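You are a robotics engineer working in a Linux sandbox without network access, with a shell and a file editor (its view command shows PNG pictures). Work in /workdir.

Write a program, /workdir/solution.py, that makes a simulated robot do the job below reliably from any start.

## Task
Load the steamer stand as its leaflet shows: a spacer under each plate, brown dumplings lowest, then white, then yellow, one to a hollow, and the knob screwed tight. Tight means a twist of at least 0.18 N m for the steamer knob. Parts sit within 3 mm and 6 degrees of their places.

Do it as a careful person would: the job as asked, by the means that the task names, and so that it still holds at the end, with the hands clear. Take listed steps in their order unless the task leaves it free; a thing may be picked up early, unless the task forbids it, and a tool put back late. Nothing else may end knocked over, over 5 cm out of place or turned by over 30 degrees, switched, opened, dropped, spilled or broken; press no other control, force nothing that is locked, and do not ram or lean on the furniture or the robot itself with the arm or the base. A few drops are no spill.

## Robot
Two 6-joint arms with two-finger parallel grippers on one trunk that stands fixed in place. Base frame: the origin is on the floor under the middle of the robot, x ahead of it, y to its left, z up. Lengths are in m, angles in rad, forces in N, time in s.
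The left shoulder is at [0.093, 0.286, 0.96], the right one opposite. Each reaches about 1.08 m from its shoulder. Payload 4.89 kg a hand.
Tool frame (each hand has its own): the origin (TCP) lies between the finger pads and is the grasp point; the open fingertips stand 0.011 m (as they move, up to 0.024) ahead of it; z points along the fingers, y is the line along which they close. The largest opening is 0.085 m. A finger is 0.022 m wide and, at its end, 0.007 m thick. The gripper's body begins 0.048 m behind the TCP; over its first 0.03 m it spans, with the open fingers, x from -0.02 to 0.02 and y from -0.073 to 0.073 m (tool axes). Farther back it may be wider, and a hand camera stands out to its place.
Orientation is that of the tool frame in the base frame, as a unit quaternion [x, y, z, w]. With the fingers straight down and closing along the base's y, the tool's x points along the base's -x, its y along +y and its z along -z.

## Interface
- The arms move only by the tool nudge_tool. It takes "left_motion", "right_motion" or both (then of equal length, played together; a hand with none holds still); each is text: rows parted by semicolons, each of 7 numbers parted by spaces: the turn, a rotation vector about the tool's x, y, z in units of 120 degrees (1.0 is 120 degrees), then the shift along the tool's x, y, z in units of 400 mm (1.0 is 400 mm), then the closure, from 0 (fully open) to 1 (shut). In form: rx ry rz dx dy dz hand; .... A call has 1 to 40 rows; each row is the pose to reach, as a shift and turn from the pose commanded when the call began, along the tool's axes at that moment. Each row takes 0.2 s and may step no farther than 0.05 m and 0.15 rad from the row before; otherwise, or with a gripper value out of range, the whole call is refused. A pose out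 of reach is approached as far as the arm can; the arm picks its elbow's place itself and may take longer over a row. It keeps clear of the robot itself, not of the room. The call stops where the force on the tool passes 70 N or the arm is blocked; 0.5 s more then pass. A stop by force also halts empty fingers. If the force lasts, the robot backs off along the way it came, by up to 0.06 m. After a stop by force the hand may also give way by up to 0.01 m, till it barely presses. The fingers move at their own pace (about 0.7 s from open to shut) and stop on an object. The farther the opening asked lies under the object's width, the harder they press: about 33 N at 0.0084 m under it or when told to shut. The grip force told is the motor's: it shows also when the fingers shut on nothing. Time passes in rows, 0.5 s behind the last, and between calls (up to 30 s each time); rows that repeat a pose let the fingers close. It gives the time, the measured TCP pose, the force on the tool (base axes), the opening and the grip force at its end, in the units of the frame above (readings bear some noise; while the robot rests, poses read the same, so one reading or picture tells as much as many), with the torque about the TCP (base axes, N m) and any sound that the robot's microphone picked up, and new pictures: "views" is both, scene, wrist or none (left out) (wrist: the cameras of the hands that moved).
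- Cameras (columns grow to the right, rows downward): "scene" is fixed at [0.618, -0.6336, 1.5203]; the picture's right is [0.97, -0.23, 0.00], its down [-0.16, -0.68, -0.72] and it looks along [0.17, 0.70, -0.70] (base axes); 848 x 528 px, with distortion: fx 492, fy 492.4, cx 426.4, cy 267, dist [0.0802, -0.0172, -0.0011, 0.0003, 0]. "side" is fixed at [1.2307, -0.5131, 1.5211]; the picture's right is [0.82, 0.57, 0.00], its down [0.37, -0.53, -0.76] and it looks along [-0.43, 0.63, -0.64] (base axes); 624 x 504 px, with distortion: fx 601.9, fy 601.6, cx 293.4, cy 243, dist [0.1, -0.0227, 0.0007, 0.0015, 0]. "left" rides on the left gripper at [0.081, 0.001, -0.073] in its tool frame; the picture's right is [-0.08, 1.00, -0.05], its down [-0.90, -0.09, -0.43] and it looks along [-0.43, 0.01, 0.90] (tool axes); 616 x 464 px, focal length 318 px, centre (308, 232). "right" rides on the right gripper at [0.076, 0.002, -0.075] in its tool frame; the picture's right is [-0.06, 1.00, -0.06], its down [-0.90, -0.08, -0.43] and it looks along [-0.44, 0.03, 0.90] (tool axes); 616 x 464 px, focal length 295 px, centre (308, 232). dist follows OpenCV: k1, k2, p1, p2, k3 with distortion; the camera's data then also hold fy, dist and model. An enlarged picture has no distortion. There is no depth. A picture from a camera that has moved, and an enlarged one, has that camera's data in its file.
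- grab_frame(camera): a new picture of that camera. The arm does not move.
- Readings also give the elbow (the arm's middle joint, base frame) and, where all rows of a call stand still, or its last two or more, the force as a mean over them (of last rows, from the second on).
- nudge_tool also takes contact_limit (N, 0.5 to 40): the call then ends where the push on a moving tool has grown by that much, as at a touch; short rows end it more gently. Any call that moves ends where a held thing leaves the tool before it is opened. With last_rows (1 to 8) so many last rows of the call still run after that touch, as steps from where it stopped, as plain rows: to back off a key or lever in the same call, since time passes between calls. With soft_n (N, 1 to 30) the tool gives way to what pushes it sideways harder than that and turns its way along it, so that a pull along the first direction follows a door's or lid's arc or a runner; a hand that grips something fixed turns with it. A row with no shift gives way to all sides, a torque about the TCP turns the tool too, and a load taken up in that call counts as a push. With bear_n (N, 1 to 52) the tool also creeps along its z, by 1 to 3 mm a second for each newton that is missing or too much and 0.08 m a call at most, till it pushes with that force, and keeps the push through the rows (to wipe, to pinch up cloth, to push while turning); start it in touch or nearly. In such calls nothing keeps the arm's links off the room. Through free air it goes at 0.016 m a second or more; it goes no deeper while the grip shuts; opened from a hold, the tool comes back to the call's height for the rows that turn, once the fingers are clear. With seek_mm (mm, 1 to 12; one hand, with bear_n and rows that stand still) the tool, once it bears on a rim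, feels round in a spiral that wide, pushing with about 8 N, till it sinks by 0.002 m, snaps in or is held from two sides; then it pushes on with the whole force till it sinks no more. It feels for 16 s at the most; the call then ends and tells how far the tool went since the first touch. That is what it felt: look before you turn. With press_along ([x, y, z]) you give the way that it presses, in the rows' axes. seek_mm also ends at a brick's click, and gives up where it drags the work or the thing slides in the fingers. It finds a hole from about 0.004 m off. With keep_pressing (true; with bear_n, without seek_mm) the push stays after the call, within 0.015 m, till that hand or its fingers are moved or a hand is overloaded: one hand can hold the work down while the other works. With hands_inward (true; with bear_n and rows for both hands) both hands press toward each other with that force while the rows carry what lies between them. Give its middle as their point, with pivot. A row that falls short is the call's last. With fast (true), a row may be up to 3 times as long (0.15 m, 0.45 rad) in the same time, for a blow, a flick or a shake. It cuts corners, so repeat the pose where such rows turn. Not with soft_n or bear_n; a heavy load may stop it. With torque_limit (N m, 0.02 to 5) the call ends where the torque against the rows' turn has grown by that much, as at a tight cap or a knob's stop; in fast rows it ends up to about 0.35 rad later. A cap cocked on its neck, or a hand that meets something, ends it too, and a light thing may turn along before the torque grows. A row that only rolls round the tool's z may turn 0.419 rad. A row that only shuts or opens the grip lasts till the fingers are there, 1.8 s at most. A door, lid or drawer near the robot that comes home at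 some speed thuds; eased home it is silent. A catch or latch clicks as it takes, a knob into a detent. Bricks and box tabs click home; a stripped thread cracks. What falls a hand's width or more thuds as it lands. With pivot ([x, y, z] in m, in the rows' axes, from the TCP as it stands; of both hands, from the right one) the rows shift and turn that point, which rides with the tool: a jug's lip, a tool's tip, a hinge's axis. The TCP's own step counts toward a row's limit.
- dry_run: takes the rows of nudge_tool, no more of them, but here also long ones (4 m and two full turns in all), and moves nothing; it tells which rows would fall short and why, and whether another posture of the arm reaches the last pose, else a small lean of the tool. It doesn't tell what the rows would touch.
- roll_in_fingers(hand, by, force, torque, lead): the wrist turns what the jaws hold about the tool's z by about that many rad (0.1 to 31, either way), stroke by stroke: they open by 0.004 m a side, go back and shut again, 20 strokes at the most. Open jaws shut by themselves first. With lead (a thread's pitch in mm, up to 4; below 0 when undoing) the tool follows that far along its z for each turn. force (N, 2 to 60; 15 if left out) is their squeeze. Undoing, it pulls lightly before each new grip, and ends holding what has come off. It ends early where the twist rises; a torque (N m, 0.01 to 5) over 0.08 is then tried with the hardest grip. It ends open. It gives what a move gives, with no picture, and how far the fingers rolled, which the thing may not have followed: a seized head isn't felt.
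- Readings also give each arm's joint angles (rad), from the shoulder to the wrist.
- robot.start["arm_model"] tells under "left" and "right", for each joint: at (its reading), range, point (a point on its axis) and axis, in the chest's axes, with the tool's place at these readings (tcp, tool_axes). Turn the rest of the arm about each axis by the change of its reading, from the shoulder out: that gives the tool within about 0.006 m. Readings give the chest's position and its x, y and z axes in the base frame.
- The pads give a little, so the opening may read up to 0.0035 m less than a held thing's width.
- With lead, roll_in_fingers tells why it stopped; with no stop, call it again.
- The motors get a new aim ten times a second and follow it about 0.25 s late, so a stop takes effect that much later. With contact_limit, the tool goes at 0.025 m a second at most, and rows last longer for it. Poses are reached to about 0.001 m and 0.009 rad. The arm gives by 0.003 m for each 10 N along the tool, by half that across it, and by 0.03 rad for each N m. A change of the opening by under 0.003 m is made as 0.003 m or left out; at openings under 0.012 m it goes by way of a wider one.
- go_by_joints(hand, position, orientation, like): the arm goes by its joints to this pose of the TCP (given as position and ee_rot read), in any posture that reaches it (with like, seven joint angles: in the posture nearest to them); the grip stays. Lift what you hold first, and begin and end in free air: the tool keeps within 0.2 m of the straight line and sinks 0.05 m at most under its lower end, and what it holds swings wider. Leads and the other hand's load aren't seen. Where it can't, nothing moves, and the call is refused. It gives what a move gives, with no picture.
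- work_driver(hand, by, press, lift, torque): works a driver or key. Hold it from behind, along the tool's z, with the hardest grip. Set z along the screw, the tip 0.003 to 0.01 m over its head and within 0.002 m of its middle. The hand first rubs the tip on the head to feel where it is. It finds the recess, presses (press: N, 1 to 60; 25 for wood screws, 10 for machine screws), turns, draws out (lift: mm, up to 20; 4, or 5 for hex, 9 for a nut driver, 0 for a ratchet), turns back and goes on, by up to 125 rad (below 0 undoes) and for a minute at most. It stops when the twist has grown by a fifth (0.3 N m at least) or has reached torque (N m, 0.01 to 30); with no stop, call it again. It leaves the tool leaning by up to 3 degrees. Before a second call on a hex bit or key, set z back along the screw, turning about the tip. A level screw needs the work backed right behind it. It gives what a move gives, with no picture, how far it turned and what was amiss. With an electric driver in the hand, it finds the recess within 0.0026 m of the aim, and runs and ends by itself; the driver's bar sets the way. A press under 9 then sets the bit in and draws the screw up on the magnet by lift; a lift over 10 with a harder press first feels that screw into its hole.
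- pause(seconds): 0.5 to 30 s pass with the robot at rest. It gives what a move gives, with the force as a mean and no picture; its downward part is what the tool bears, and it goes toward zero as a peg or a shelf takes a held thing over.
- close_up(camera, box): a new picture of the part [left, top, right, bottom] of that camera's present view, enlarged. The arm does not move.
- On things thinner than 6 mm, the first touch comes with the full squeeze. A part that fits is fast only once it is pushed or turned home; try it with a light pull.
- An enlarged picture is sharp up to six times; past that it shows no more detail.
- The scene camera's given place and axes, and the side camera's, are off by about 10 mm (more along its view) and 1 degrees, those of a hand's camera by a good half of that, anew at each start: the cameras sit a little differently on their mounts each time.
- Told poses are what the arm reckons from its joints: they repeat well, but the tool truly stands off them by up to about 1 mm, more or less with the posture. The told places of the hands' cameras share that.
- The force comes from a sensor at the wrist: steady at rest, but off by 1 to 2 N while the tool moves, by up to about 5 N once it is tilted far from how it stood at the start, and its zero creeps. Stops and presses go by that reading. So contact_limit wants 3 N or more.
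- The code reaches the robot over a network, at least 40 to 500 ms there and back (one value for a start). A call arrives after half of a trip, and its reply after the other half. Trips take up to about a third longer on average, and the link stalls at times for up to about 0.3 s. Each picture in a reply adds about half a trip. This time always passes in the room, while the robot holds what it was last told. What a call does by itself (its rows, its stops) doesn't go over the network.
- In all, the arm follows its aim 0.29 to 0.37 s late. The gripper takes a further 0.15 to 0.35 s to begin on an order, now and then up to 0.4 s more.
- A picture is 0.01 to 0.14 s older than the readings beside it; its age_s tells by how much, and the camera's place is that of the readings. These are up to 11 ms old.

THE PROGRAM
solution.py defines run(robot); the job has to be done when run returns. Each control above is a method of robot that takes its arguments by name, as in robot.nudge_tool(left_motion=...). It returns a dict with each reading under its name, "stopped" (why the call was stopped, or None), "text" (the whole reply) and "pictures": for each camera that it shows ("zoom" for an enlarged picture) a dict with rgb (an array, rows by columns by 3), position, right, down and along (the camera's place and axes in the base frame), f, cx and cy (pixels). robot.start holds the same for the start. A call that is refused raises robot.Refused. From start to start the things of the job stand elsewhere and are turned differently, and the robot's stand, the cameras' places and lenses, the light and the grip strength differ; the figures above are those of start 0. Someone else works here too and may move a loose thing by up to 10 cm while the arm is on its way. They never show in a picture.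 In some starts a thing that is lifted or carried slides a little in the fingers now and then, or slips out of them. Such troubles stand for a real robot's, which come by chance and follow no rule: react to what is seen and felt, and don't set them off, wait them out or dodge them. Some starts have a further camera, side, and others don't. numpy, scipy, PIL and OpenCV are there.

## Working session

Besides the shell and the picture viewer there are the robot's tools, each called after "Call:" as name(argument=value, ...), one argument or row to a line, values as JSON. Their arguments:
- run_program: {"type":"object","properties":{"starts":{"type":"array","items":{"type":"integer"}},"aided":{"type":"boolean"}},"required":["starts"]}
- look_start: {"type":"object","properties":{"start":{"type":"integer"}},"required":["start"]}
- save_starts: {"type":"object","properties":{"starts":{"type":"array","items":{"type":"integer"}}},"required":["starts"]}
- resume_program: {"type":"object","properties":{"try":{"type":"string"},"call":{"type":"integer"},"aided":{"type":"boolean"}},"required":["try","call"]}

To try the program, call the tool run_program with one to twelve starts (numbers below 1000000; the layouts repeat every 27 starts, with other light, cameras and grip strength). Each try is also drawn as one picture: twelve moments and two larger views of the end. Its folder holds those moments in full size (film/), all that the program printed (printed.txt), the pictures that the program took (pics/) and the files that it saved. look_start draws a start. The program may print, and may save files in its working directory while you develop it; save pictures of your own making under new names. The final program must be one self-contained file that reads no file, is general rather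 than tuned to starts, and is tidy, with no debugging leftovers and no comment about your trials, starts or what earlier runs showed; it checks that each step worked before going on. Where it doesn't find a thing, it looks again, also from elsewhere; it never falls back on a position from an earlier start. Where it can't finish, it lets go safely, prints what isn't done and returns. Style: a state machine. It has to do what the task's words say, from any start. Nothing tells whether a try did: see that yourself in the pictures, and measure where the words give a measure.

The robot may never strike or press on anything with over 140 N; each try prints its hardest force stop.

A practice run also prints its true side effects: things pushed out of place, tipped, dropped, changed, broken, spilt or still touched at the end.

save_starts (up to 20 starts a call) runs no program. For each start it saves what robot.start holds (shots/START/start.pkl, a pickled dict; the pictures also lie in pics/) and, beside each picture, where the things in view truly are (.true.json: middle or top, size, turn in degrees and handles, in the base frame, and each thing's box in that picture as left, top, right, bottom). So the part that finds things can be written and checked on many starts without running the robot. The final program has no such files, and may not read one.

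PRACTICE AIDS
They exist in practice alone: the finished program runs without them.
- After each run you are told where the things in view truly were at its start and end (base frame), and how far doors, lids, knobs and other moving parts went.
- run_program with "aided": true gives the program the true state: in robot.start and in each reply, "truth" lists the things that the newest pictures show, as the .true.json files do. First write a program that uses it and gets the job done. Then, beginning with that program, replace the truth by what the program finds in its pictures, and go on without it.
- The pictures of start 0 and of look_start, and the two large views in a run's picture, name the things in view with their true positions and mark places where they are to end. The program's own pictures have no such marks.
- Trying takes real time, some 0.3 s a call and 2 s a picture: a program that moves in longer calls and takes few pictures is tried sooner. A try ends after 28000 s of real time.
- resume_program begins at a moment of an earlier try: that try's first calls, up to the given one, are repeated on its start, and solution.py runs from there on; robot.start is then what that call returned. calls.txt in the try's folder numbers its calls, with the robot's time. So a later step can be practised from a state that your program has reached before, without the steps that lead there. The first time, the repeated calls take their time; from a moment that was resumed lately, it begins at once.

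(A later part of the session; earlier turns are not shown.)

```bash
cd /workdir/dev && cat src/20_cal.py src/40_over.py
```

```text
# ---------------------------------------------------------------- calibration on the table's grain

class Grid:
    """A raster over the ground within the arms' reach: columns along x, rows along y."""
    LOW, HIGH = np.array([0.42, -0.95]), np.array([1.3, 0.95])

    def __init__(self, cell):
        self.cell = cell
        self.size = tuple(int(n) for n in np.round((self.HIGH - self.LOW) / cell))
        self.to_ground = np.array([[cell, 0, self.LOW[0]], [0, cell, self.LOW[1]], [0, 0, 1]])

    def places(self):
        return np.stack(np.meshgrid(*map(np.arange, self.size)), -1) * self.cell + self.LOW

    def index(self, points):
        cells = np.round((points[..., :2] - self.LOW) / self.cell).astype(int)
        cells = np.clip(cells, 0, np.array(self.size) - 1)
        return cells[..., 1], cells[..., 0]

    def from_above(self, picture, layer, z):
        """A layer of a picture as it would lie on the level z; zero where it is not seen."""
        matrix = picture.homography(z) @ self.to_ground
        flat = cv2.warpPerspective(layer.astype(np.float32), matrix, self.size,
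                                   flags=cv2.INTER_LINEAR | cv2.WARP_INVERSE_MAP)
        columns, rows = np.arange(self.size[0]), np.arange(self.size[1])[:, None]
        flat[matrix[2, 0] * columns + matrix[2, 1] * rows + matrix[2, 2] < 0.02] = 0
        return flat


def pixel_grid(picture):
    return np.stack(np.meshgrid(*map(np.arange, picture.rgb.shape[1::-1])), -1)


def tones(picture, blur=1.0):
    """Per pixel, as logarithms: brightness, and green and blue over red."""
    logs = np.log(cv2.GaussianBlur(picture.rgb.astype(np.float32), (0, 0), blur) + 6)
    return logs.mean(2), logs[..., 1:] - logs[..., :1]


def table_mask(picture, z):
    """The pixels that have the hue which is most common before the robot."""
    hue = tones(picture, 1.5)[1]
    ground = picture.on_level(pixel_grid(picture), z)
    ahead = (ground[..., 0] > 0.6) & (ground[..., 0] < 1.05) & (np.abs(ground[..., 1]) < 0.6)
    counts, edges, _ = np.histogram2d(*hue[ahead].T, 100, [[-1, 1], [-1, 1]])
    peak = np.unravel_index(cv2.GaussianBlur(counts, (0, 0), 1.5).argmax(), counts.shape)
    return norm(hue - (edges[list(peak)] + 0.01)) < 0.1


def table_grain(picture, grid, z):
    """The table's fine mottle from above, and where it is seen."""
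    near = norm(picture.on_level(pixel_grid(picture), z) - picture.pose.at) < 0.7
    mask = cv2.erode((table_mask(picture, z) & near).astype(np.uint8), np.ones((7, 7)), borderValue=0)
    seen = (grid.from_above(picture, mask, z) > 0.99).astype(np.float32)
    flat = grid.from_above(picture, np.log(picture.rgb.mean(2) + 6), z) * seen
    fine, coarse = (cv2.GaussianBlur(flat, (0, 0), s) / (cv2.GaussianBlur(seen, (0, 0), s) + 1e-6)
                    for s in (1.2, 5))
    return np.clip(fine - coarse, -0.04, 0.04) * seen, seen


def table_height_by_parallax(first, second, guess):
    """The table's height from two pictures taken a level shift apart."""
    grid = Grid(1.5 * MM)
    spectra = [np.fft.rfft2(table_grain(picture, grid, guess)[0]) for picture in (first, second)]
    match = np.fft.irfft2(spectra[1] * spectra[0].conj(), grid.size[::-1])
    match = ndimage.maximum_filter(match, 5, mode="wrap")
    eye, shift = first.pose.at[2], (second.pose.at - first.pose.at)[:2]
    heights = guess + np.arange(-0.15, 0.15, MM)
    cells = np.round(np.outer((guess - heights) / (eye - heights), shift) / grid.cell).astype(int)
    scores = match[cells[:, 1], cells[:, 0]]
    return np.median(heights[scores == scores.max()])


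def match_grain(pictures, z, search):
    """Pixels that show the same spot of the table: (picture, picture, pixels, pixels) for each pair."""
    grid, half = Grid(MM), 24
    grains = [table_grain(picture, grid, z) for picture in pictures]
    whole = [cv2.blur(seen, (2 * half, 2 * half))[::40, ::40] > 0.9 for _, seen in grains]
    pairs = []
    for i, j in itertools.combinations(range(len(pictures)), 2):
        spots, wide, found = np.argwhere(whole[i] & whole[j]) * 40, half + search, []
        spots = spots[np.all((spots >= wide) & (spots < np.array(grid.size[::-1]) - wide), 1)]
        for v, u in spots[::len(spots) // 40 + 1]:
            score = cv2.matchTemplate(grains[j][0][v - wide:v + wide + 1, u - wide:u + wide + 1],
                                      grains[i][0][v - half:v + half + 1, u - half:u + half + 1],
                                      cv2.TM_CCOEFF_NORMED)
            _, best, _, (a, b) = cv2.minMaxLoc(score)
            if best > 0.4 and 0 < min(a, b) and max(a, b) < 2 * search:
                found.append((u, v, u + a - search + peak_offset(*score[b, a - 1:a + 2]),
                              v + b - search + peak_offset(*score[b - 1:b + 2, a])))
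        if len(found) > 3:
            found = np.array(found)
            pairs.append((i, j, *(apply_homography(pictures[k].homography(z) @ grid.to_ground, cells)
                                  for k, cells in ((i, found[:, :2]), (j, found[:, 2:])))))
    return pairs


def peak_offset(before, peak, after):
    return 0.5 * (before - after) / np.minimum(before - 2 * peak + after, -1e-9)


def calibrate(arms, pictures, z):
    """Fits the cameras' mounts and the joints' zeros; returns the table's height and the misfit."""
    arm_spread = np.r_[6 * MM, 6 * MM, 10 * MM, [0.012] * 3, [0.002] * 5]
    picture_spread = np.r_[[0.15 * MM] * 3, [0.0004] * 3]

    def adopt(values):
        for arm, errors in zip(arms, values[1:23].reshape(2, 11) * arm_spread):
            arm.mount_error, arm.joint_errors = Pose(errors[:3], turn(errors[3:6])), errors[6:]
        for picture in pictures:
            picture.correct()
        return z + values[0] * 0.03

    def spots(values):
        """Where the matched pixels fall on the table, as seen in the first and the second picture."""
        height = adopt(values)
        back = np.linalg.inv([picture.homography(height, picture.pose @ Pose(jitter[:3], turn(jitter[3:])))
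                              for picture, jitter in zip(pictures, values[23:].reshape(-1, 6) * picture_spread)])
        mapped = np.einsum("snij,snj->sni", back[source][..., :2], pixels) + back[source][..., 2]
        return mapped[..., :2] / mapped[..., 2:]

    def misses(values):
        return np.subtract(*spots(values))

    def slopes(values):
        matrix, steps = np.zeros((source.shape[1], 2, len(values))), 1e-3 * np.eye(len(values))
        present, rows = spots(values), np.arange(source.shape[1])
        for k in range(23):
            matrix[:, :, k] = np.subtract(*(spots(values + steps[k]) - present))
        for k in range(23, 29):
            first, second = spots(values + steps[k::6].sum(0)) - present
            matrix[rows, :, k + 6 * source[0]], matrix[rows, :, k + 6 * source[1]] = first, -second
        return matrix / 1e-3

    values = np.zeros(23 + 6 * len(pictures))
    for search, tolerances in ((30, (30, 10, 3, 1)), (5, (1, 0.5, 0.3, 0.3))):
        pairs = match_grain(pictures, adopt(values), search)
        if len(pairs) < len(pictures):
            raise Setback("the table's grain is not seen in enough pictures")
        source = np.concatenate([np.full((len(a), 2), (i, j)) for i, j, a, _ in pairs]).T
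        pixels = np.concatenate([np.stack(pair[2:]) for pair in pairs], 1)
        for tolerance in np.array(tolerances) * MM:
            miss = misses(values)
            weights = 1 / np.hypot(tolerance, norm(miss))[:, None]
            matrix = (slopes(values) * weights[..., None]).reshape(-1, len(values))
            values -= np.linalg.solve(matrix.T @ matrix + np.eye(len(values)),
                                      matrix.T @ (miss * weights).ravel() + values)
    misfit = np.median(norm(misses(values)))
    for arm in arms:
        mounts = [p.told_tool.inverse() @ p.told for p in pictures if p.arm is arm]
        arm.mount = Pose(np.mean([m.at for m in mounts], 0),
                         Rotation.from_matrix([m.axes for m in mounts]).mean().as_matrix()) @ arm.mount_error
    return adopt(values), misfit



# ---------------------------------------------------------------- finding things on the table

class Overview:
    """Several pictures laid over each other as seen from above."""

    def __init__(self, pictures, table):
        self.pictures, self.table, self.grid = pictures, table, Grid(1.5 * MM)
        self.layers, self.table_colours = [], []
        for picture in pictures:
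            ground = picture.on_level(pixel_grid(picture)[2::4, 2::4], table)
            nearness = np.exp(-(norm(ground - picture.pose.at) / 0.45) ** 3)
            weight = nearness * visible(ground.reshape(-1, 3), picture, []).reshape(nearness.shape)
            weight = cv2.resize(cv2.erode(weight, np.ones((5, 5)), borderValue=0), picture.rgb.shape[1::-1])
            logs = log_colours(picture.rgb)
            self.table_colours.append(np.median(logs[table_mask(picture, table)], 0))
            self.layers.append(np.dstack([logs - self.table_colours[-1], weight]).astype(np.float32))

    def table_colour(self, arm):
        return np.median([colour for colour, p in zip(self.table_colours, self.pictures) if p.arm is arm], 0)

    @functools.lru_cache(4)
    def blend(self, height, feature=lambda logs: logs):
        """The weighted mean of a feature of the pictures, on the level so high over the table."""
        total, weights = 0, 0.01
        for picture, layer in zip(self.pictures, self.layers):
            flat = self.grid.from_above(picture, layer, self.table + height)
            total += np.atleast_3d(feature(flat[..., :3])) * flat[..., 3:]
            weights += flat[..., 3:]
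        return np.squeeze(total / weights)

    def ring_votes(self, edges, radius):
        """How well a circle of that radius about each cell lies on the edges."""
        steps = np.arange(-np.ceil(radius / self.grid.cell) - 3, np.ceil(radius / self.grid.cell) + 4)
        offsets = steps + 1j * steps[:, None]
        ring = np.exp(-(np.abs(offsets) - radius / self.grid.cell) ** 2)
        kernel = ring / ring.sum() * np.exp(2j * np.angle(offsets))
        return sum(cv2.filter2D(part(edges).copy(), -1, part(kernel).copy()) for part in (np.real, np.imag))

    def peaks(self, votes, apart, count):
        """The places of the best cells, best first."""
        best = votes >= ndimage.maximum_filter(votes, 2 * int(apart / self.grid.cell) + 1)
        return self.grid.places()[best][np.argsort(-votes[best])[:count]]

    def nearest_pictures(self, point, things):
        showing = [picture for picture in self.pictures if visible(point[None], picture, things)[0]]
        return sorted(showing, key=lambda picture: norm(picture.pose.at - point))[:5]

    def scale(self):
        """The size of the set against its nominal one, by the rims of the plates."""
        rims = self.blend(12 * MM, edge_field)
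        sizes = np.arange(0.85, 1.15, 0.014)
        votes = (self.ring_votes(rims, size * PLATE.radius) for size in sizes)
        return sizes[np.argmax([v[self.grid.index(self.peaks(v, 0.06, 3))].sum() for v in votes])]

    def votes(self, shape, scale, lift=0.0, fallen=False):
        """How much each cell looks like the middle of such a thing, so high over the table."""
        height, *radii = MM * scale * np.array({
            STAND: (4, 67.5), PLATE: (12, 78), SPACER: (10, 11) if fallen else (24, 10, 4.6),
            KNOB: (15 if fallen else 28, 15.2)}.get(shape, (16, 17.6)))
        edges = self.blend(lift + height, edge_field)
        votes = np.mean([self.ring_votes(edges, radius) for radius in radii], 0)
        if fallen or shape.tone is not STEEL:
            colours = self.blend(lift + height)
            if shape is KNOB:
                colours = colours - cv2.GaussianBlur(np.minimum(colours.mean(2), 0.2), (0, 0), 25)[..., None]
            spot, about = (cv2.GaussianBlur(shape.likeness(colours), (0, 0), share * radii[0] / self.grid.cell)
                           for share in (0.35, 1.5))
            votes += 0.9 * (spot - about)
        return votes

    def surfaces(self):
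        """Where the table lies bare, and where the tray's leaf is."""
        def bare(logs):
            hue = cv2.blur(np.diff(logs), (3, 3))
            return (norm(hue) < 0.09) & (logs.mean(2) < 0.6)

        def leaf(logs):
            return (logs[..., 1] - logs[..., 2] > 0.3) & (logs[..., 0] - logs[..., 1] < 0.05)

        tray = np.zeros(self.grid.size[::-1], np.uint8)
        green = largest_patch(self.blend(4 * MM, leaf) > 0.5)
        if green.any():
            corners = cv2.boxPoints(cv2.minAreaRect(cv2.findNonZero(green.astype(np.uint8))))
            cv2.fillConvexPoly(tray, np.round(corners).astype(np.int32), 1)
        return largest_patch(self.blend(0, bare) > 0.4), tray > 0


def largest_patch(mask):
    labels, count = ndimage.label(cv2.medianBlur(mask.astype(np.uint8), 5))
    return labels == 1 + np.argmax(np.bincount(labels.ravel())[1:]) if count else labels > 0


LOADING_ORDER = [shape for dumpling in DUMPLINGS for shape in (SPACER, PLATE, *[dumpling] * 4)] + [KNOB]
LEAF_HEIGHT, TRAY_HEIGHT, TRAY_BORDER = 4 * MM, 9 * MM, 24 * MM
CLEARLY_SEEN, SEEN = 0.47, 0.33
SEAT_TOLERANCE = 2.6 * MM
ALL_DIRECTIONS = [np.sqrt(1 - z * z) * heading(2.4 * k) + z * UP for k, z in enumerate(np.linspace(1, -1, 40))]


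class Bench:
    """What is known of the table: the stand with what is on it (stack), and the loose things.

    doubtful: the loose things of which it is not sure how they lie.
    """

    def __init__(self, table):
        self.table, self.scale, self.stack, self.loose, self.doubtful = table, None, [], [], set()
        self.grid = self.relief = self.room = None

    @property
    def stand(self):
        return self.stack[0]

    @property
    def crown(self):
        """The highest plate on the stand, or the stand itself."""
        return [thing for thing in self.stack if thing.shape in (STAND, PLATE)][-1]

    def things(self, without=()):
        return [thing for thing in self.stack + self.loose if thing not in without]

    def is_on_stand(self, thing):
        return norm(level(thing.middle - self.stand.middle)) < self.crown.radius

    def is_on_rod(self, thing):
        return norm(level(thing.middle - self.stand.middle)) < 5 * MM

    def still_to_load(self):
        return LOADING_ORDER[len(self.stack) - 1:]

    def seats(self):
        """Where the foot of the next thing may go."""
        if self.still_to_load()[0].soft:
            return [seat for seat in self.crown.pose.map(HOLLOWS * self.scale)
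                    if all(norm(thing.pose.at - seat) > 10 * MM for thing in self.stack)]
        height = COLLAR_HEIGHT * self.scale + sum(t.height for t in self.stack if t.shape in (SPACER, PLATE))
        return [self.stand.pose.at + height * UP]

    def next_seated(self):
        return [Thing(self.still_to_load()[0], Pose(seat, self.crown.pose.axes), self.scale) for seat in self.seats()]

    def take_stock(self, pictures):
        """Adds to the stack what the pictures show on the next seats, up to the knob."""
        while len(self.still_to_load()) > 1:
            for guess in self.next_seated():
                quality, seen = self.identify(guess, pictures, 2 * MM)
                if quality > guess.shape.clear and norm(seen.pose.at - guess.pose.at) < SEAT_TOLERANCE:
                    self.stack.append(seen if seen.shape.soft else seen.at_pose(Pose(guess.pose.at, seen.pose.axes)))
                    break
            else:
                return

    def knob_on_rod(self, pictures):
        """The knob as the pictures show it on the rod, however far it is screwed down; or None."""
        if self.still_to_load() != [KNOB]:
            return None
        guess = Thing(KNOB, Pose(self.seats()[0] + 4 * MM * UP), self.scale)
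        fit = Fit([guess], pictures, freedoms(slide=3 * MM, rise=6 * MM), self.stack)
        return fit.thing if fit.quality > CLEARLY_SEEN else None

    def follow_stand(self, pictures):
        """Fits the stack anew near where it was; returns whether it is there."""
        fit = Fit(self.stack, pictures, freedoms(slide=6 * MM, spin=(self.crown.shape is PLATE) * 6 * DEG), self.loose)
        if fit.quality > STAND.clear:
            for thing, seen in zip(self.stack, fit.things):
                thing.pose = seen.pose
        return fit.quality > STAND.clear

    def ground(self, point):
        """The height of the table or the tray's leaf under the point."""
        cell = self.grid.index(point)
        return self.table + (self.room[cell] >= 0) * min(self.relief[cell], LEAF_HEIGHT * self.scale)

    def floor(self, point, things):
        """The lowest level at which something may rest at the point, among these things."""
        return max([self.ground(point)] + [
            thing.pose.at[2] + 3 * MM * self.scale for thing in things
            if thing.shape in (STAND, PLATE) and norm(level(point - thing.middle)) < 0.9 * thing.radius])

    def survey(self, overview):
        """Finds the things that are still to be loaded."""
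        knob = self.knob_on_rod(overview.nearest_pictures(self.stand.top, []))
        self.grid, self.loose, self.doubtful = overview.grid, [knob] if knob else [], set()
        bare, leaf = overview.surfaces()
        for find, shape in itertools.product((self.find_loose, self.find_fallen), (PLATE, *DUMPLINGS, SPACER, KNOB)):
            if self.missing(shape) > 0:
                self.chart(bare, leaf)
                find(overview, shape)
        self.chart(bare, leaf)

    def chart(self, bare, leaf):
        """Maps how high the tray and what stands behind the free table rise, and how far they are."""
        def distance_to(mask):
            return self.grid.cell * cv2.distanceTransform((~mask).astype(np.uint8), cv2.DIST_L2, 5)

        places, tray = self.grid.places(), distance_to(leaf) < TRAY_BORDER * self.scale
        known = bare | tray
        for thing in self.things():
            known |= norm(places - thing.middle[:2]) < thing.radius + 4 * MM
        known = distance_to(distance_to(known) > 0.03) > 0.03
        holes, _ = ndimage.label(~known)
        known |= np.bincount(holes.ravel())[holes] * self.grid.cell ** 2 < 0.03
        self.relief = (3 * distance_to(known) * (places[..., 0] > 0.8)
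                       + self.scale * np.where(leaf, LEAF_HEIGHT, tray * TRAY_HEIGHT))
        self.room = distance_to(tray | ~known) - distance_to(known)

    def find_stand(self, overview):
        """Finds the stack anywhere on the table, be the next plate on it or not."""
        first, self.scale = not self.stack, self.scale or overview.scale()
        known = self.stack or [Thing(STAND, Pose(UP * self.table), self.scale)]
        stacks, fits = [(known, known[0] if first else self.crown)], []
        if known[-1].shape is SPACER:
            stacks += [(known + [plate], plate) for plate in self.next_seated()]
        for stack, crown in stacks:
            votes = overview.votes(crown.shape, self.scale, crown.pose.at[2] - self.table)
            rows = freedoms(slide=6 * MM, spin=(crown.shape is PLATE) * 9 * DEG, grow=first * 0.02)
            starts = stack[0].spins(90 * DEG, (15 if crown.shape is PLATE else 90) * DEG)
            for place in overview.peaks(votes, 0.04, 3):
                shift = np.r_[place - crown.pose.at[:2], 0]
                fits.append(Fit(stack, overview.nearest_pictures(crown.middle + shift, []), rows,
                                starts=[start.shifted(shift) for start in starts]))
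        best = max(fits, key=lambda fit: fit.quality)
        if best.quality < SEEN:
            raise Setback("the stand is not seen")
        self.stack, self.scale = best.things[:len(known)], best.thing.scale

    def missing(self, shape):
        return self.still_to_load().count(shape) - sum(thing.shape is shape for thing in self.loose)

    def vacant(self, point):
        """Whether no known thing is at the point. Of a plate, only the hub counts."""
        return all(norm(thing.middle - point) > 0.022 if thing.shape is PLATE else thing.distance(point) > 3 * MM
                   for thing in self.things())

    def guesses(self, overview, shape, region, lift=0.0, fallen=False):
        """The thing, upright, at each vacant place of the region that looks like it; the likeliest first."""
        votes = overview.votes(shape, self.scale, lift, fallen) * region
        for place in overview.peaks(votes, shape.radius, 50):
            guess = Thing(shape, Pose((*place, self.ground(place) + lift)), self.scale)
            if region[self.grid.index(place)] and self.vacant(guess.middle):
                yield guess

    def covered_by(self, things):
        places = self.grid.places()
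        return np.any([norm(places - thing.middle[:2]) < thing.radius for thing in things], 0)

    def find_loose(self, overview, shape):
        """Adds the things of that shape which are clearly seen to stand on the table or the tray."""
        region = (self.room > -0.02 - 1.5 * shape.radius) & ~self.covered_by(self.things())
        for guess in itertools.islice(self.guesses(overview, shape, region), self.missing(shape) + 6):
            quality, seen = self.identify(guess, overview.nearest_pictures(guess.middle, self.stack), 8 * MM)
            if quality > CLEARLY_SEEN and self.vacant(seen.middle):
                self.loose.append(seen)
            if not self.missing(shape):
                break

    def find_fallen(self, overview, shape):
        """Adds, as doubtful, whatever may be one of the missing things, however it lies on the table or the stand."""
        on_stand, found = self.covered_by([self.crown]), []
        on_table = (self.room > -0.02 - 1.5 * shape.radius) & ~on_stand
        for region, lift in ((on_table, 0.0), (on_stand, self.crown.pose.at[2] + 8 * MM - self.table)):
            for guess in itertools.islice(self.guesses(overview, shape, region, lift, fallen=True), 5):
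                found.append(self.identify_fallen(guess, overview.nearest_pictures(guess.top, self.stack)[:4]))
        for quality, seen in sorted(found, key=lambda pair: -pair[0]):
            if self.missing(shape) > -2 and quality > SEEN and self.vacant(seen.middle):
                self.loose.append(seen)
                self.doubtful.add(seen)

    def identify_fallen(self, guess, pictures):
        """Like identify, for a thing that may lie any way."""
        others = self.things(without=[guess])
        starts = guess.spins(90 * DEG, 15 * DEG) if guess.shape is PLATE else [
            guess.pointed(direction) for direction in [guess.pose.axis] + ALL_DIRECTIONS]
        rough = Fit([guess], pictures, freedoms(10 * MM, 6 * MM, 12 * DEG, 12 * DEG), others, starts).thing
        sightings = []
        for pose in (rough.pose, rough.pointed(-rough.pose.axis)):
            if guess.shape not in ALIKE_EITHER_WAY_UP or pose.axis[2] >= 0:
                rows = freedoms(2.5 * MM, 2.5 * MM, 10 * DEG, 5 * DEG, axes=pose.axes)
                fit = Fit([rough.at_pose(pose)], pictures, rows, others)
                afloat = min(fit.thing.lowest - self.floor(fit.thing.middle, others), 3 * MM)
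                sightings.append((fit.likelihood() - 0.03 * max(abs(afloat) / MM - 1, 0), fit.thing))
        return max(sightings, key=lambda sighting: sighting[0])

    def identify(self, guess, pictures, doubt):
        """Looks for the thing near the guess; returns how surely it is there, and the thing as it lies."""
        rows = freedoms(slide=doubt, spin=(guess.shape is PLATE) * 9 * DEG)
        starts = guess.spins(90 * DEG, 15 * DEG) if guess.shape is PLATE else None
        fit = Fit([guess], pictures, rows, self.things(without=[guess]), starts)
        return fit.likelihood(), fit.thing
```

```bash
cd /workdir/dev && cat src/50_plan.py
```

```text
# ---------------------------------------------------------------- planning

HOVER = 0.06
ELBOW_ROOM = 0.07
FINGER_PLAY = 5 * MM
HOLLOW_DEPTH = 9.4 * MM
ANY_LEAN = np.array([0, 15, -15, 28, -28, 36, -37, 45, -45, -52, -58]) * DEG


@dataclasses.dataclass
class Errand:
    """One arm takes a thing to one of the seats, which are on the stand if it loads, else on the table."""
    arm: Arm
    thing: Thing
    pick: Pose
    seats: list
    loads: bool


def loading_leans(shape):
    """The leans of the hand against the thing's axis at which it can be loaded, best first."""
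    if shape.soft:
        return np.array([0, 8, -8, 16, -16, 24, -24, 32]) * DEG
    return np.array([0] if shape is KNOB else [38, 35, 43]) * DEG


def grips(thing, leans):
    """Poses of the tool on the thing, each with a name for its kind and a cost.

    The leans count from the thing's axis, or from the vertical if it lies.
    """
    bite = 9 * MM

    def pinching(point, axes):
        return Pose(point - axes[:, 2] * (fingertip(thing.width) - bite), axes)

    if thing.lies:
        for skew in np.arange(0, 360, 22.5 if thing.shape.soft else 180) * DEG:
            yaw = bearing(thing.pose.axis) + skew
            across = heading(yaw + 90 * DEG)
            centre = thing.waist + across * (thing.span(across).mean() - thing.waist @ across)
            for lean, rise in itertools.product(leans, np.array([0, 3, 6]) * MM):
                yield (pinching(centre + rise * UP, attitude(yaw, lean)), (thing, lean, skew, rise),
                       2 * rise / MM + 40 * abs(np.sin(skew)))
        return
    for lean, (rank, height) in itertools.product(leans, enumerate(thing.shape.grips * thing.scale)):
        corner = 0.011 * abs(np.sin(lean))
        tips = max(height, corner + 2.5 * MM) if thing.shape.soft else height + corner
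        grip = pinching(UP * (tips + bite * np.cos(lean)), attitude(0, lean))
        for pose in thing.spins(2 * np.pi, (15 if thing.shape.soft else 10) * DEG):
            yield pose @ grip, (lean, height), (15 if thing.shape.soft else 6) * abs(lean - leans[0]) + 8 * rank


class Planner:
    """Chooses grips, places and routes at which the arms keep clear of everything known."""

    def __init__(self, body, bench):
        self.body, self.bench = body, bench

    def clearances(self, balls, things):
        """How far the balls keep from the ground and from each thing near them, as they come from above."""
        points, radii, bench = balls[:, :3], balls[:, 3], self.bench
        ground = bench.table + np.minimum(bench.relief[bench.grid.index(points)], 0.32)
        gaps = [np.min(points[:, 2] - radii - ground)]
        middles = np.reshape([thing.middle for thing in things], (-1, 3))
        for thing, middle, distances in zip(things, middles, cdist(middles[:, :2], points[:, :2])):
            near = np.maximum(distances, points[:, 2] - middle[2]) - radii < thing.extent + 0.02
            if near.any():
                passing = np.maximum(points[near], (-np.inf, -np.inf, thing.waist[2]))
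                gaps.append(np.min(thing.distance(passing) - radii[near]))
        return np.array(gaps)

    def strain(self, arm, pose, thing, things, rise=HOVER):
        """The cost of having the hand at this pose, opened round the thing; infinite where it cannot be."""
        if pose.axis[2] > -0.5 or not (arm.reaches(pose) and arm.reaches(pose.shifted(rise * UP))):
            return np.inf
        gap = thing.width + 2 * FINGER_PLAY
        ahead = pose.shifted(pose.axis * (fingertip(thing.width) - fingertip(gap)))
        gaps = self.clearances(arm.balls(ahead, gap), things) / MM
        if gaps.min() < 0.5:
            return np.inf
        yaw = bearing(-pose.axes[:, 0])
        return np.sum(np.maximum(8 - gaps, 0) ** 2) / 6 + 1.2 * abs(wrap(yaw - arm.azimuth(pose)))

    def picks(self, arm, thing, leans, things):
        """The grips that the arm can take: (cost, pose, kind of grip)."""
        if norm(level(thing.middle - arm.base)) < 1.12:
            for pose, kind, cost in grips(thing, leans):
                cost += self.strain(arm, pose, thing, things)
                if cost < np.inf:
                    yield cost, pose, kind

    def set_down(self, errand, hold, target):
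        """The tool's pose that has the held thing at the target pose, and the pose it comes down from."""
        thing, pose = errand.thing.at_pose(target), target @ hold.inverse()
        floor = thing.lowest + (errand.loads and thing.shape.soft) * HOLLOW_DEPTH * thing.scale
        tips = pose.map(np.array([(side * 0.011, 0, fingertip(thing.width)) for side in (1, -1)]))
        pose = pose.shifted(UP * max(floor + 1.5 * MM - tips[:, 2].min(), 0.4 * MM))
        over_rod = errand.loads and not thing.shape.soft
        return pose, pose.shifted(UP * (self.bench.stand.top[2] + 8 * MM - target.at[2] if over_rod else 0.04))

    def placing(self, errand, hold):
        """The best pose for the held thing on one of its seats, with its cost.

        A plate goes in line with the one below, and a thing that is set aside goes upright, as far as the hand can.
        """
        thing, crown = errand.thing, self.bench.crown
        things, best = self.bench.things(without=[thing]), (np.inf, None)
        if errand.loads:
            level_axes = crown.pose.righted().axes
            choices = ([(level_axes, 90, 0), (level_axes, 10, 20)] if thing.shape is crown.shape
                       else [(level_axes, 15, 0)])
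        else:
            choices = [(turn(-np.sign(hold.axis[0]) * tilt * DEG * hold.axes[1]), 15, tilt)
                       for tilt in (0, 12, 25, 40, 60, 75, 88, 105) if thing.shape.radius < 0.03 or not tilt]
            choices += [((errand.pick @ hold).axes, 15, 120)]
        for axes, step, extra in choices:
            resting = Pose(-UP * thing.at_pose(Pose(np.zeros(3), axes)).lowest, axes)
            for seat, spin in itertools.product(errand.seats, np.arange(0, 360, step) * DEG):
                target = Pose(seat, turn(spin * UP)) @ resting
                pose, above = self.set_down(errand, hold, target)
                cost = extra + self.strain(errand.arm, pose, thing, things, above.at[2] + 0.02 - pose.at[2])
                if cost < best[0]:
                    best = cost, target
            if best[1]:
                break
        return best

    def errand(self, candidates, seats, loads):
        """The cheapest way to take one of the things to one of the seats, or None."""
        options = []
        for arm, thing in itertools.product(self.body.arms, candidates):
            leans = loading_leans(thing.shape) if loads else ANY_LEAN
            stretch = 12 * norm(level(thing.middle - arm.base))
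            options += [(cost + stretch, kind, Errand(arm, thing, pose, seats, loads))
                        for cost, pose, kind in self.picks(arm, thing, leans, self.bench.things(without=[thing]))]
        least, best, placings = np.inf, None, {}
        for cost, kind, errand in sorted(options, key=lambda option: option[0]):
            if cost >= least:
                break
            key = errand.arm, errand.pick if errand.thing.shape is PLATE and loads else kind
            if key not in placings:
                placings[key] = self.placing(errand, errand.pick.inverse() @ errand.thing.pose)[0]
            if cost + placings[key] < least:
                least, best = cost + placings[key], errand
        return best

    def free_spots(self, radius, things):
        """Places on the bare table with that much room about them."""
        bench = self.bench
        spots = np.array([(x, y, bench.table) for x in np.arange(0.5, 1, 0.015) for y in np.arange(-0.6, 0.5, 0.015)])
        free = bench.room[bench.grid.index(spots)] > radius
        for thing in things:
            free &= norm(level(spots - thing.middle)) > radius + thing.radius + 0.06 * (thing.shape is STAND)
        return spots[free]

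    def can_pick(self, arm, thing, things):
        return any(True for _ in self.picks(arm, thing, loading_leans(thing.shape), things))

    def loaded_stand(self, spot):
        """The stand and its highest plate, as they will be at that spot."""
        scale = self.bench.scale
        top_seat = spot + UP * scale * (COLLAR_HEIGHT + 3 * SPACER.height + 2 * PLATE.height)
        return [Thing(STAND, Pose(spot), scale), Thing(PLATE, Pose(top_seat), scale)]

    def stand_errand(self):
        """Moves the stand, or clears its place, if the arms can load it elsewhere with less handling; else None."""
        bench, stand, arms = self.bench, self.bench.stand, self.body.arms
        room = PLATE.radius * bench.scale + 0.012

        def awkwardness(arm, thing):
            plumb = thing.shape not in (SPACER, PLATE)
            if norm(level(thing.middle - arm.base)) > (0.99 if plumb else 1.05):
                return np.ones(len(spots))
            return np.interp(norm(level(spots - arm.base)), (0.84, 0.89) if plumb else (0.88, 1.06), (0, 1))

        def in_the_way(thing):
            return elsewhere & (norm(level(spots - thing.middle)) < room + thing.radius)

        def hemmed_in(thing, k):
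            things = bench.things(without=[stand, thing]) + self.loaded_stand(spots[k])
            return not in_the_way(thing)[k] and not any(self.can_pick(arm, thing, things) for arm in arms)

        spots = np.vstack([stand.pose.at, self.free_spots(room, [t for t in bench.loose if t.shape is PLATE])])
        elsewhere = np.arange(len(spots)) > 0
        reach = np.min([norm(level(spots - arm.base)) for arm in arms], 0)
        costs = 50 * (reach > 0.865) + 2 * norm(spots - spots[0]) + 0.6 * elsewhere
        for thing in bench.loose:
            costs += np.maximum(np.min([awkwardness(arm, thing) for arm in arms], 0), in_the_way(thing))
        options = [(costs[k] + sum((4 if thing.shape.soft else 1) * hemmed_in(thing, k) for thing in bench.loose), k)
                   for k in spread_out(spots, costs, 0.04, 10)]
        for _, k in sorted(options):
            hindrances = [thing for thing in bench.loose if in_the_way(thing)[k] or (not k and hemmed_in(thing, k))]
            if hindrances or not k:
                errand = next(filter(None, (self.aside_errand(thing, spots[k]) for thing in hindrances)), None)
            else:
                errand = self.errand([stand], [spots[k]], loads=False)
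            if errand or not k:
                return errand
        return None

    def aside_errand(self, thing, stand_spot, shunned=()):
        """Sets the thing down, away from the shunned ones, where it can be taken for a stand at that spot.

        Returns None if that cannot be done.
        """
        arms, things = self.body.arms, self.bench.things(without=[thing]) + self.loaded_stand(stand_spot)
        loader = min(arms, key=lambda arm: norm(stand_spot - arm.base))
        spots = self.free_spots(thing.radius + 0.025, things)
        for other in shunned:
            spots = spots[norm(level(spots - other.middle)) > thing.radius + ELBOW_ROOM + 0.01]
        costs = norm(spots - thing.middle) + sum(
            (8 if arm is loader else 2) * np.maximum(norm(level(spots - arm.base)) - 0.86, 0) for arm in arms)
        for k in spread_out(spots, costs, 0.05, 12):
            if self.can_pick(loader, thing.at_pose(Pose(spots[k])), things):
                errand = self.errand([thing], [spots[k]], loads=False)
                if errand:
                    return errand
        return None

    def next_errand(self):
        """Loads the next thing, or else stands it up, brings it into reach or takes a neighbour out of its way."""
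        bench, shape = self.bench, self.bench.still_to_load()[0]
        strays = [thing for thing in bench.loose if bench.is_on_stand(thing)]
        candidates = strays[:1] or [thing for thing in bench.loose if thing.shape is shape]
        if not candidates:
            raise Setback(f"no loose {shape.name} is seen")
        ready = [thing for thing in candidates if thing.shape is shape and not thing.lies]
        errand = self.errand(ready, bench.seats(), loads=True) if len(strays) < 2 else None
        for thing in candidates:
            errand = errand or self.aside_errand(thing, bench.stand.pose.at)
        gaps = {thing: min(norm(level(thing.middle - wanted.middle)) for wanted in candidates) - thing.radius
                for thing in bench.loose if thing not in candidates}
        for thing in sorted(gaps, key=gaps.get):
            if gaps[thing] < ELBOW_ROOM:
                errand = errand or self.aside_errand(thing, bench.stand.pose.at, candidates)
        if not errand:
            raise Setback(f"no arm can take a {candidates[0].shape.name}")
        return errand

    def viewpoints(self, arm, thing):
        """Poses of the hand from which its camera sees the thing closely, from several sides."""
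        poses = []
        for yaw in bearing(thing.middle - arm.base) + np.array([-125, -45, 45, 125]) * DEG:
            for height in np.arange(0.11, 0.3, 0.03):
                pose = arm.within_reach(Pose(thing.middle + height * UP - 0.04 * heading(yaw), attitude(yaw, 8 * DEG)))
                if self.clearances(arm.balls(pose, FULL_GAP), self.bench.things()).min() > 0.018:
                    poses.append(pose)
                    break
        return poses

    def route(self, arm, goal, load=None, without=()):
        """Waypoints to the goal at the least height that is clear; load is the held thing in the tool's frame."""
        start, things = arm.pose(), self.bench.things(without)
        cargo = load.hull() if load else np.zeros((0, 3))

        def clear(pose):
            balls = np.r_[arm.balls(pose, max(arm.gap(), arm.opening)), np.c_[pose.map(cargo), np.zeros(len(cargo))]]
            return self.clearances(balls, things).min() > 15 * MM

        for height in max(start.at[2], goal.at[2]) + np.arange(0, 0.32, 0.016):
            ends = start.at_height(height), goal.at_height(height)
            if height > self.bench.table + 0.33 or all(map(clear, arm.path(ends, 0.02, ends[0]))):
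                break
        return [ends[0], ends[0], ends[1], ends[1], goal]


def spread_out(spots, costs, apart, count):
    """The indices of the cheapest spots that lie at least so far apart."""
    chosen = []
    for k in np.argsort(costs):
        if len(chosen) < count and all(norm(spots[k] - spots[other]) > apart for other in chosen):
            chosen.append(k)
    return chosen
```

```bash
cd /workdir/dev && cat src/60_job.py
```

```text
# ---------------------------------------------------------------- the job

class State(enum.Enum):
    CALIBRATE = enum.auto()
    SURVEY = enum.auto()
    PLAN = enum.auto()
    EXAMINE = enum.auto()
    APPROACH = enum.auto()
    GRASP = enum.auto()
    CARRY = enum.auto()
    THREAD = enum.auto()
    LOWER = enum.auto()
    SCREW = enum.auto()
    TIGHTEN = enum.auto()
    RELEASE = enum.auto()
    INSPECT = enum.auto()
    RECOVER = enum.auto()
    PUT_BACK = enum.auto()
    WITHDRAW = enum.auto()
    DONE = enum.auto()


# Views of the left hand, mirrored for the right one: x, y, height over the table, yaw and lean in degrees.
OVERVIEW = [(0.7, 0.5, 0.33, 0, -10), (0.87, 0.5, 0.32, 0, 0), (0.87, 0.16, 0.32, 0, 0), (0.7, 0.17, 0.33, 0, -10)]
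SIDE_VIEWS = [(0.62, 0.45, 0.28, 30, 20), (0.88, 0.45, 0.34, 90, -10), (0.75, 0.33, 0.3, 140, 0),
              (0.8, 0.25, 0.28, -25, 36), (0.7, 0.2, 0.3, -65, 5), (0.88, 0.25, 0.34, -110, -10)]
SQUEEZES = {BROWN: 2.2 * MM, WHITE: 3.2 * MM, YELLOW: 2.8 * MM}
FEELERS = [np.zeros(3), *2 * MM * heading(np.array([0, 120, 240]) * DEG)]
THREAD_PITCH_MM = 1.25
SEATING_NM, TIGHT_NM, TWIST_LIMIT_NM = 0.08, 0.22, 0.29
MOST_SETBACKS_A_STEP, MOST_PLANS_A_STEP = 5, 50


class Job:
    """The state machine. Each state's method does its step, checks it and returns the next state."""

    def __init__(self, robot):
        self.body = Body(robot)
        self.bench = self.planner = self.errand = self.hold = self.target = None
        self.stand_spot, self.pictures, self.examined = np.zeros(3), [], {}
        self.progress = self.setbacks = self.plans = 0

    def run(self):
        state = State.CALIBRATE
        while state is not State.DONE:
            try:
                state = getattr(self, state.name.lower())()
            except (Setback, self.body.robot.Refused) as setback:
                print(f"{state.name.lower()}: {setback}")
                self.setbacks += 1
                state = (State.DONE if state is State.WITHDRAW else
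                         State.WITHDRAW if self.setbacks > 2 * MOST_SETBACKS_A_STEP else State.RECOVER)
        undone = self.bench.still_to_load() if self.bench and self.bench.stack else LOADING_ORDER
        print(f"Not done: the knob is not tight; still to load: {', '.join(shape.name for shape in undone)}."
              if undone else "Done: the stand is loaded and the knob is tight.")

    # ------------------------------------------------------------ moving and looking

    def look_from(self, views, table):
        pictures = []
        for arm in self.body.arms:
            arm.opening = FULL_GAP
        for x, y, height, yaw, lean in views:
            self.body.move({arm: [Pose((x, arm.side * y, table + height), attitude(arm.side * yaw * DEG, lean * DEG))]
                            for arm in self.body.arms}, settle=2)
            pictures += [arm.picture() for arm in self.body.arms]
        return pictures

    def travel(self, arm, goal):
        """Takes the hand to the goal by a clear route. A held thing is looked at when it seems to be gone."""
        carries = self.hold and arm is self.errand.arm
        for _ in range(4):
            route = (self.planner.route(arm, goal, self.errand.thing.at_pose(self.hold), [self.errand.thing])
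                     if carries else self.planner.route(arm, goal))
            stopped = arm.move(*route, settle=1)
            if not (carries and stopped and "left the tool" in stopped):
                break
            self.measure_hold()
        if stopped or norm(arm.pose().at - arm.within_reach(goal).at) > 8 * MM:
            raise Setback(f"the {arm.name} arm did not arrive")

    def settle_at(self, arm, pose):
        """Takes the hand the last bit of the way."""
        miss = arm.pose().inverse() @ pose
        if (norm(miss.at) > 0.9 * MM or miss.tilt > 0.5 * DEG) and arm.move(pose, step=0.01, settle=1):
            raise Setback(f"the {arm.name} arm was stopped")

    def keep_watch(self, arm):
        """Takes the arm out of the way, with its camera on the stand."""
        at = np.array([0.52, arm.side * 0.5, self.bench.table + 0.34])
        sight = self.bench.stand.middle - at
        pose = Pose(at, attitude(bearing(sight), angle_between(unit(sight), -UP) - 30 * DEG))
        if norm(arm.pose().at - at) > 0.02 or angle_between(arm.pose().axis, pose.axis) > 10 * DEG:
            self.travel(arm, pose)

    def both_views(self, point, radius):
        return [arm.close_up(point, radius) for arm in self.body.arms]

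    def follow(self, seen):
        """Takes over where the errand's thing was seen, and moves the pick along; returns by how much."""
        errand = self.errand
        shift = seen.middle - errand.thing.middle
        errand.thing.pose, errand.pick = seen.pose, errand.pick.shifted(shift)
        return norm(shift)

    def feels_hold(self):
        """Whether the fingers feel the errand's thing. A light hold shows in some readings only."""
        arm = self.errand.arm
        for _ in range(4):
            if arm.squeeze() > 0.35:
                return arm.gap() > 4 * MM
            arm.move()
        return False

    def measure_hold(self):
        """Sees how the thing sits in the fingers."""
        arm, thing, others = self.errand.arm, self.errand.thing, self.bench.things(without=[self.errand.thing])
        felt, tool = self.feels_hold(), arm.pose()
        thing.pose, pads = tool @ self.hold, np.roll(tool.axes, 1, 1)
        pictures = self.both_views(thing.middle, thing.extent + 12 * MM)
        firm = freedoms(0.8 * MM, 0.8 * MM, 0.3 * DEG, 0.5 * DEG, thing.shape.soft * 0.02, axes=pads)
        loose = np.r_[freedoms(7 * MM, 0.8 * MM, 0.3 * DEG, 8 * DEG, thing.shape.soft * 0.02, axes=pads),
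                      freedoms(spin=(thing.shape is PLATE) * 14 * DEG, axes=thing.pose.axes)]
        fit, slid = (Fit([thing], pictures, rows, others) for rows in (firm, loose))
        shift = norm(slid.thing.middle - thing.middle)
        if fit.quality < min(0.75, slid.quality - 0.08) and shift < (16 if felt else 5) * MM:
            fit = slid
        if not felt and not (thing.shape.soft and fit.quality > 0.5):
            self.hold = None
            raise Setback(f"the {thing.shape.name} is not in the fingers")
        if fit.quality < SEEN:
            raise Setback(f"the {thing.shape.name} is not seen in the fingers")
        if fit is slid or not thing.shape.soft:
            thing.pose, self.hold = fit.thing.pose, tool.inverse() @ fit.thing.pose

    def let_go(self):
        arm = self.errand.arm
        arm.set_opening(max(self.errand.thing.width, arm.gap()) + 2 * FINGER_PLAY if self.hold else arm.opening)
        self.hold = None
        arm.move(arm.aim().shifted(HOVER * UP), step=0.02, settle=1)

    def check_stand(self):
        """Makes sure of where the stand is."""
        stand = self.bench.stand
        if not self.bench.follow_stand(self.both_views(stand.middle, stand.extent + 0.01)):
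            self.bench.find_stand(Overview([arm.picture() for arm in self.body.arms], self.bench.table))

    # ------------------------------------------------------------ states

    def calibrate(self):
        """Calibrates the hand cameras on the table, and finds all things in the same pictures."""
        guess = self.body.left.base[2] - 0.2
        pictures = self.look_from([(0.68, y, 0.34, 0, -10) for y in (0.28, 0.48)], guess)
        table = np.mean([table_height_by_parallax(*pictures[k::2], guess) for k in (0, 1)])
        pictures += self.look_from(SIDE_VIEWS + OVERVIEW[:0:-1], table)
        table, misfit = calibrate(self.body.arms, pictures, table)
        if misfit > MM:
            raise Setback("the pictures of the table do not agree")
        self.bench = Bench(table)
        self.planner = Planner(self.body, self.bench)
        overview = Overview(pictures, table)
        for arm in self.body.arms:
            arm.table_colour = overview.table_colour(arm)
            arm.learn_close_up_cast()
        self.bench.find_stand(overview)
        self.bench.survey(overview)
        return State.PLAN

    def survey(self):
        """Finds everything anew. What has moved is to be examined."""
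        bench = self.bench
        sure = [thing for thing in bench.loose if thing not in bench.doubtful and not thing.lies]
        overview = Overview(self.look_from(OVERVIEW + SIDE_VIEWS[::-1], bench.table), bench.table)
        bench.find_stand(overview)
        for arm in self.body.arms:
            self.keep_watch(arm)
        bench.stack, bench.loose = bench.stack[:bench.stack.index(bench.crown) + 1], []
        bench.take_stock(self.both_views(bench.crown.top, bench.crown.extent + 0.02)
                         + overview.nearest_pictures(bench.crown.top, []))
        bench.survey(overview)
        bench.doubtful |= {thing for thing in bench.loose if not bench.is_on_rod(thing)
                           and all(norm(thing.middle - other.middle) > 3 * MM for other in sure)}
        return State.PLAN

    def plan(self):
        """Chooses the next errand."""
        bench = self.bench
        if len(bench.stack) > self.progress:
            self.progress, self.setbacks, self.plans = len(bench.stack), 0, 0
        self.plans += 1
        if not bench.still_to_load() or self.plans > MOST_PLANS_A_STEP:
            return State.WITHDRAW
        if bench.doubtful:
            return State.EXAMINE
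        if len(bench.stack) == 1 and norm(bench.stand.middle - self.stand_spot) > 0.02:
            self.errand = self.planner.stand_errand()
            if self.errand:
                return State.APPROACH
            self.stand_spot = bench.stand.middle
        self.errand = self.planner.next_errand()
        return State.APPROACH

    def examine(self):
        """Looks closely at a doubtful thing from several sides, to see whether it is there and how it lies."""
        bench, thing, pictures = self.bench, self.bench.doubtful.pop(), []
        arm = min(self.body.arms, key=lambda arm: norm(thing.middle - arm.base))
        self.keep_watch(self.body.other(arm))
        arm.opening = FULL_GAP
        for pose in self.planner.viewpoints(arm, thing):
            self.travel(arm, pose)
            pictures.append(arm.close_up(thing.middle, thing.extent + 0.02))
        bench.loose.remove(thing)
        if bench.is_on_stand(thing):
            bench.take_stock(pictures)
        standing = thing.at_pose(Pose(level(thing.middle) + UP * bench.ground(thing.middle)))
        quality, seen = bench.identify(standing, pictures, 10 * MM)
        quality, seen = max((quality + 0.06, seen), bench.identify_fallen(thing, pictures), key=lambda pair: pair[0])
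        if quality > CLEARLY_SEEN and bench.vacant(seen.middle):
            bench.loose.append(seen)
            self.examined[seen] = quality
        alike = [other for other in bench.loose if other.shape is thing.shape and other not in bench.doubtful]
        if len(alike) > bench.still_to_load().count(thing.shape):
            bench.loose.remove(min(alike, key=lambda other: self.examined.get(other, 1)))
        return State.PLAN

    def approach(self):
        """Takes the hand over the thing, and makes sure that it is still there."""
        arm, thing = self.errand.arm, self.errand.thing
        self.keep_watch(self.body.other(arm))
        self.travel(arm, self.errand.pick.shifted(HOVER * UP))
        arm.set_opening(thing.width + 2 * FINGER_PLAY)
        self.pictures = [arm.close_up(thing.middle, thing.extent + 0.013)]
        quality, seen = self.bench.identify(thing, self.pictures, 8 * MM)
        if quality < SEEN:
            raise Setback(f"the {thing.shape.name} is not where it was")
        if quality < thing.shape.clear + 0.08 and not self.bench.is_on_rod(thing) and thing not in self.examined:
            self.bench.doubtful.add(thing)
            return State.PLAN
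        return State.PLAN if self.follow(seen) > 3 * MM else State.GRASP

    def grasp(self):
        """Grips the thing and lifts it a little."""
        arm, thing = self.errand.arm, self.errand.thing
        arm.move(self.errand.pick, step=5 * MM, contact_limit=4)
        if norm(arm.pose().at - self.errand.pick.at) > 6 * MM:
            raise Setback(f"the hand met something on its way to the {thing.shape.name}")
        self.pictures.append(arm.close_up(thing.middle, thing.extent + 0.01))
        fit, newest = (Fit([thing], pictures, freedoms(slide=1.5 * MM), self.bench.things(without=[thing]))
                       for pictures in (self.pictures, self.pictures[1:]))
        if newest.quality < thing.shape.clear - 0.05:
            raise Setback(f"the {thing.shape.name} is not between the fingers")
        self.follow(fit.thing)
        self.settle_at(arm, self.errand.pick)
        if thing.shape is KNOB and self.bench.is_on_rod(thing):
            return State.SCREW
        hold = arm.pose().inverse() @ thing.pose
        sides = thing.at_pose(hold).span(np.array([0, 1, 0]))
        self.hold = hold.shifted((0, -(sides.mean() if thing.lies else hold.at[1]), 0))
        if thing.shape.soft:
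            arm.pinch(np.ptp(sides) * thing.width / (2 * thing.radius) - SQUEEZES[thing.shape])
        else:
            arm.move(opening=0, settle=1)
        for _ in range(3):
            if not arm.move(self.errand.pick.shifted(0.025 * UP), step=7 * MM, settle=1):
                break
        self.measure_hold()
        return State.CARRY

    def carry(self):
        """Brings the thing over its place, and sees again how it is held and where the stand is."""
        arm, thing = self.errand.arm, self.errand.thing
        for _ in range(4):
            _, self.target = self.planner.placing(self.errand, self.hold)
            if not self.target:
                break
            self.travel(arm, self.planner.set_down(self.errand, self.hold, self.target)[1])
            self.measure_hold()
            if self.errand.loads:
                self.check_stand()
                self.errand.seats = self.bench.seats()
                self.target.at = min(self.errand.seats, key=lambda seat: norm(seat - self.target.at))
            above = self.planner.set_down(self.errand, self.hold, self.target)[1]
            if norm(above.at - arm.pose().at) < 4 * MM and angle_between(above.axis, arm.pose().axis) < 3 * DEG:
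                self.settle_at(arm, above)
                return State.THREAD if self.errand.loads and not thing.shape.soft else State.LOWER
        raise Setback(f"the {thing.shape.name} cannot be brought over its place")

    def thread(self):
        """Gets the thing's hole on to the rod."""
        arm, thing = self.errand.arm, self.errand.thing
        _, above = self.planner.set_down(self.errand, self.hold, self.target)

        def is_on():
            return (arm.pose() @ self.hold).at[2] < self.bench.stand.top[2] - 5 * MM

        for feeler in FEELERS:
            arm.move(above.shifted(feeler), above.shifted(feeler - 0.02 * UP), step=2 * MM, contact_limit=6)
            if not is_on() and self.feels_hold():
                arm.seek_down()
            if not self.feels_hold():
                self.hold = None
                raise Setback(f"the {thing.shape.name} left the fingers")
            if is_on():
                return State.SCREW if thing.shape is KNOB else State.LOWER
            arm.move(arm.aim().at_height(above.at[2]), step=5 * MM)
        raise Setback(f"the {thing.shape.name} does not go on the rod")

    def lower(self):
        """Lowers the thing to its place."""
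        arm, thing = self.errand.arm, self.errand.thing
        height = self.planner.set_down(self.errand, self.hold, self.target)[0].at[2]
        on_rod = self.errand.loads and not thing.shape.soft
        for _ in range(3):
            if arm.pose().at[2] > height:
                arm.move(arm.aim().at_height(height), step=5 * MM, contact_limit=12 if on_rod else 4)
            if arm.pose().at[2] < height + 3 * MM:
                return State.RELEASE
            if on_rod:
                arm.seek_down()
            elif "left the tool" not in (self.body.readings["stopped"] or ""):
                break
        raise Setback(f"the {thing.shape.name} does not go down to its place")

    def screw(self):
        """Runs the knob down to its seat. Where it binds higher up, it is turned back and run down anew."""
        arm, knob, self.hold = self.errand.arm, self.errand.thing, None
        for _ in range(3):
            if not any(arm.roll(by=31, lead=THREAD_PITCH_MM, torque=SEATING_NM) for _ in range(5)):
                break
            seen = self.bench.knob_on_rod(self.both_views(self.bench.stand.top, knob.extent + 0.02))
            if not seen:
                break
            if seen.pose.at[2] < self.bench.seats()[0][2] + SEAT_TOLERANCE:
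                return State.TIGHTEN
            arm.roll(by=-3, lead=-THREAD_PITCH_MM)
        raise Setback("the knob does not run down to its seat")

    def tighten(self):
        """Twists the knob till it has twice borne the torque, pushing down so that the stand does not turn along."""
        arm, borne = self.errand.arm, 0
        start, opening = Pose(arm.pose().at, attitude(arm.azimuth(arm.pose()))), arm.opening
        for push in np.array([4, 4, 5, 6, 7, 8]) * MM:
            arm.move(start, settle=1)
            zero, pushing = arm.reading("ft_torque")[2], start.shifted(-push * UP)
            arm.move(opening=0, settle=1)
            twist = [pushing.turned(turn(-angle * UP), pushing.at) for angle in np.arange(0, 1, 0.04)]
            stopped = arm.move(pushing, *twist, torque_limit=TWIST_LIMIT_NM)
            borne += "torque grew" in (stopped or "") or arm.reading("ft_torque")[2] - zero > TIGHT_NM
            arm.set_opening(opening)
            if borne == 2:
                self.target = Pose(self.bench.seats()[0])
                return State.RELEASE
        raise Setback("the knob does not come tight")

    def release(self):
        """Lets go and takes the hand clear."""
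        self.let_go()
        self.errand.thing.pose = self.target
        return State.INSPECT

    def inspect(self):
        """Sees that the thing is where it was put."""
        bench, thing, count = self.bench, self.errand.thing, len(self.bench.stack)
        if thing is bench.stand or self.errand.loads and not thing.shape.soft:
            self.check_stand()
        if self.errand.loads:
            bench.loose.remove(thing)
            pictures = self.both_views(thing.middle, thing.extent + 0.02)
            knob = bench.knob_on_rod(pictures)
            if knob:
                bench.stack.append(knob)
            bench.take_stock(pictures)
            if len(bench.stack) == count:
                raise Setback(f"the {thing.shape.name} is not seen in its place")
        elif thing in self.examined:
            bench.doubtful.add(thing)
        return State.PLAN

    def recover(self):
        """Frees the hand after a setback, so that the table can be looked over again."""
        if self.hold:
            return State.PUT_BACK
        if self.errand:
            errand, self.errand = self.errand, None
            errand.arm.set_opening(max(errand.thing.width + 2 * FINGER_PLAY, errand.arm.gap()))
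            self.keep_watch(errand.arm)
        if self.setbacks > MOST_SETBACKS_A_STEP:
            return State.WITHDRAW
        return State.SURVEY if self.bench and self.bench.stack else State.CALIBRATE

    def put_back(self):
        """Sets the held thing down where it was taken."""
        arm, pick = self.errand.arm, self.errand.pick
        with contextlib.suppress(Setback):
            self.travel(arm, pick.shifted(HOVER / 2 * UP))
        if self.hold:
            arm.move(arm.aim().at_height(pick.at[2]), step=5 * MM, contact_limit=4)
        self.let_go()
        return State.RECOVER

    def withdraw(self):
        """Takes both hands clear of the work."""
        if self.bench and self.bench.stack:
            for arm in self.body.arms:
                self.keep_watch(arm)
        return State.DONE


def run(robot):
    Job(robot).run()
```

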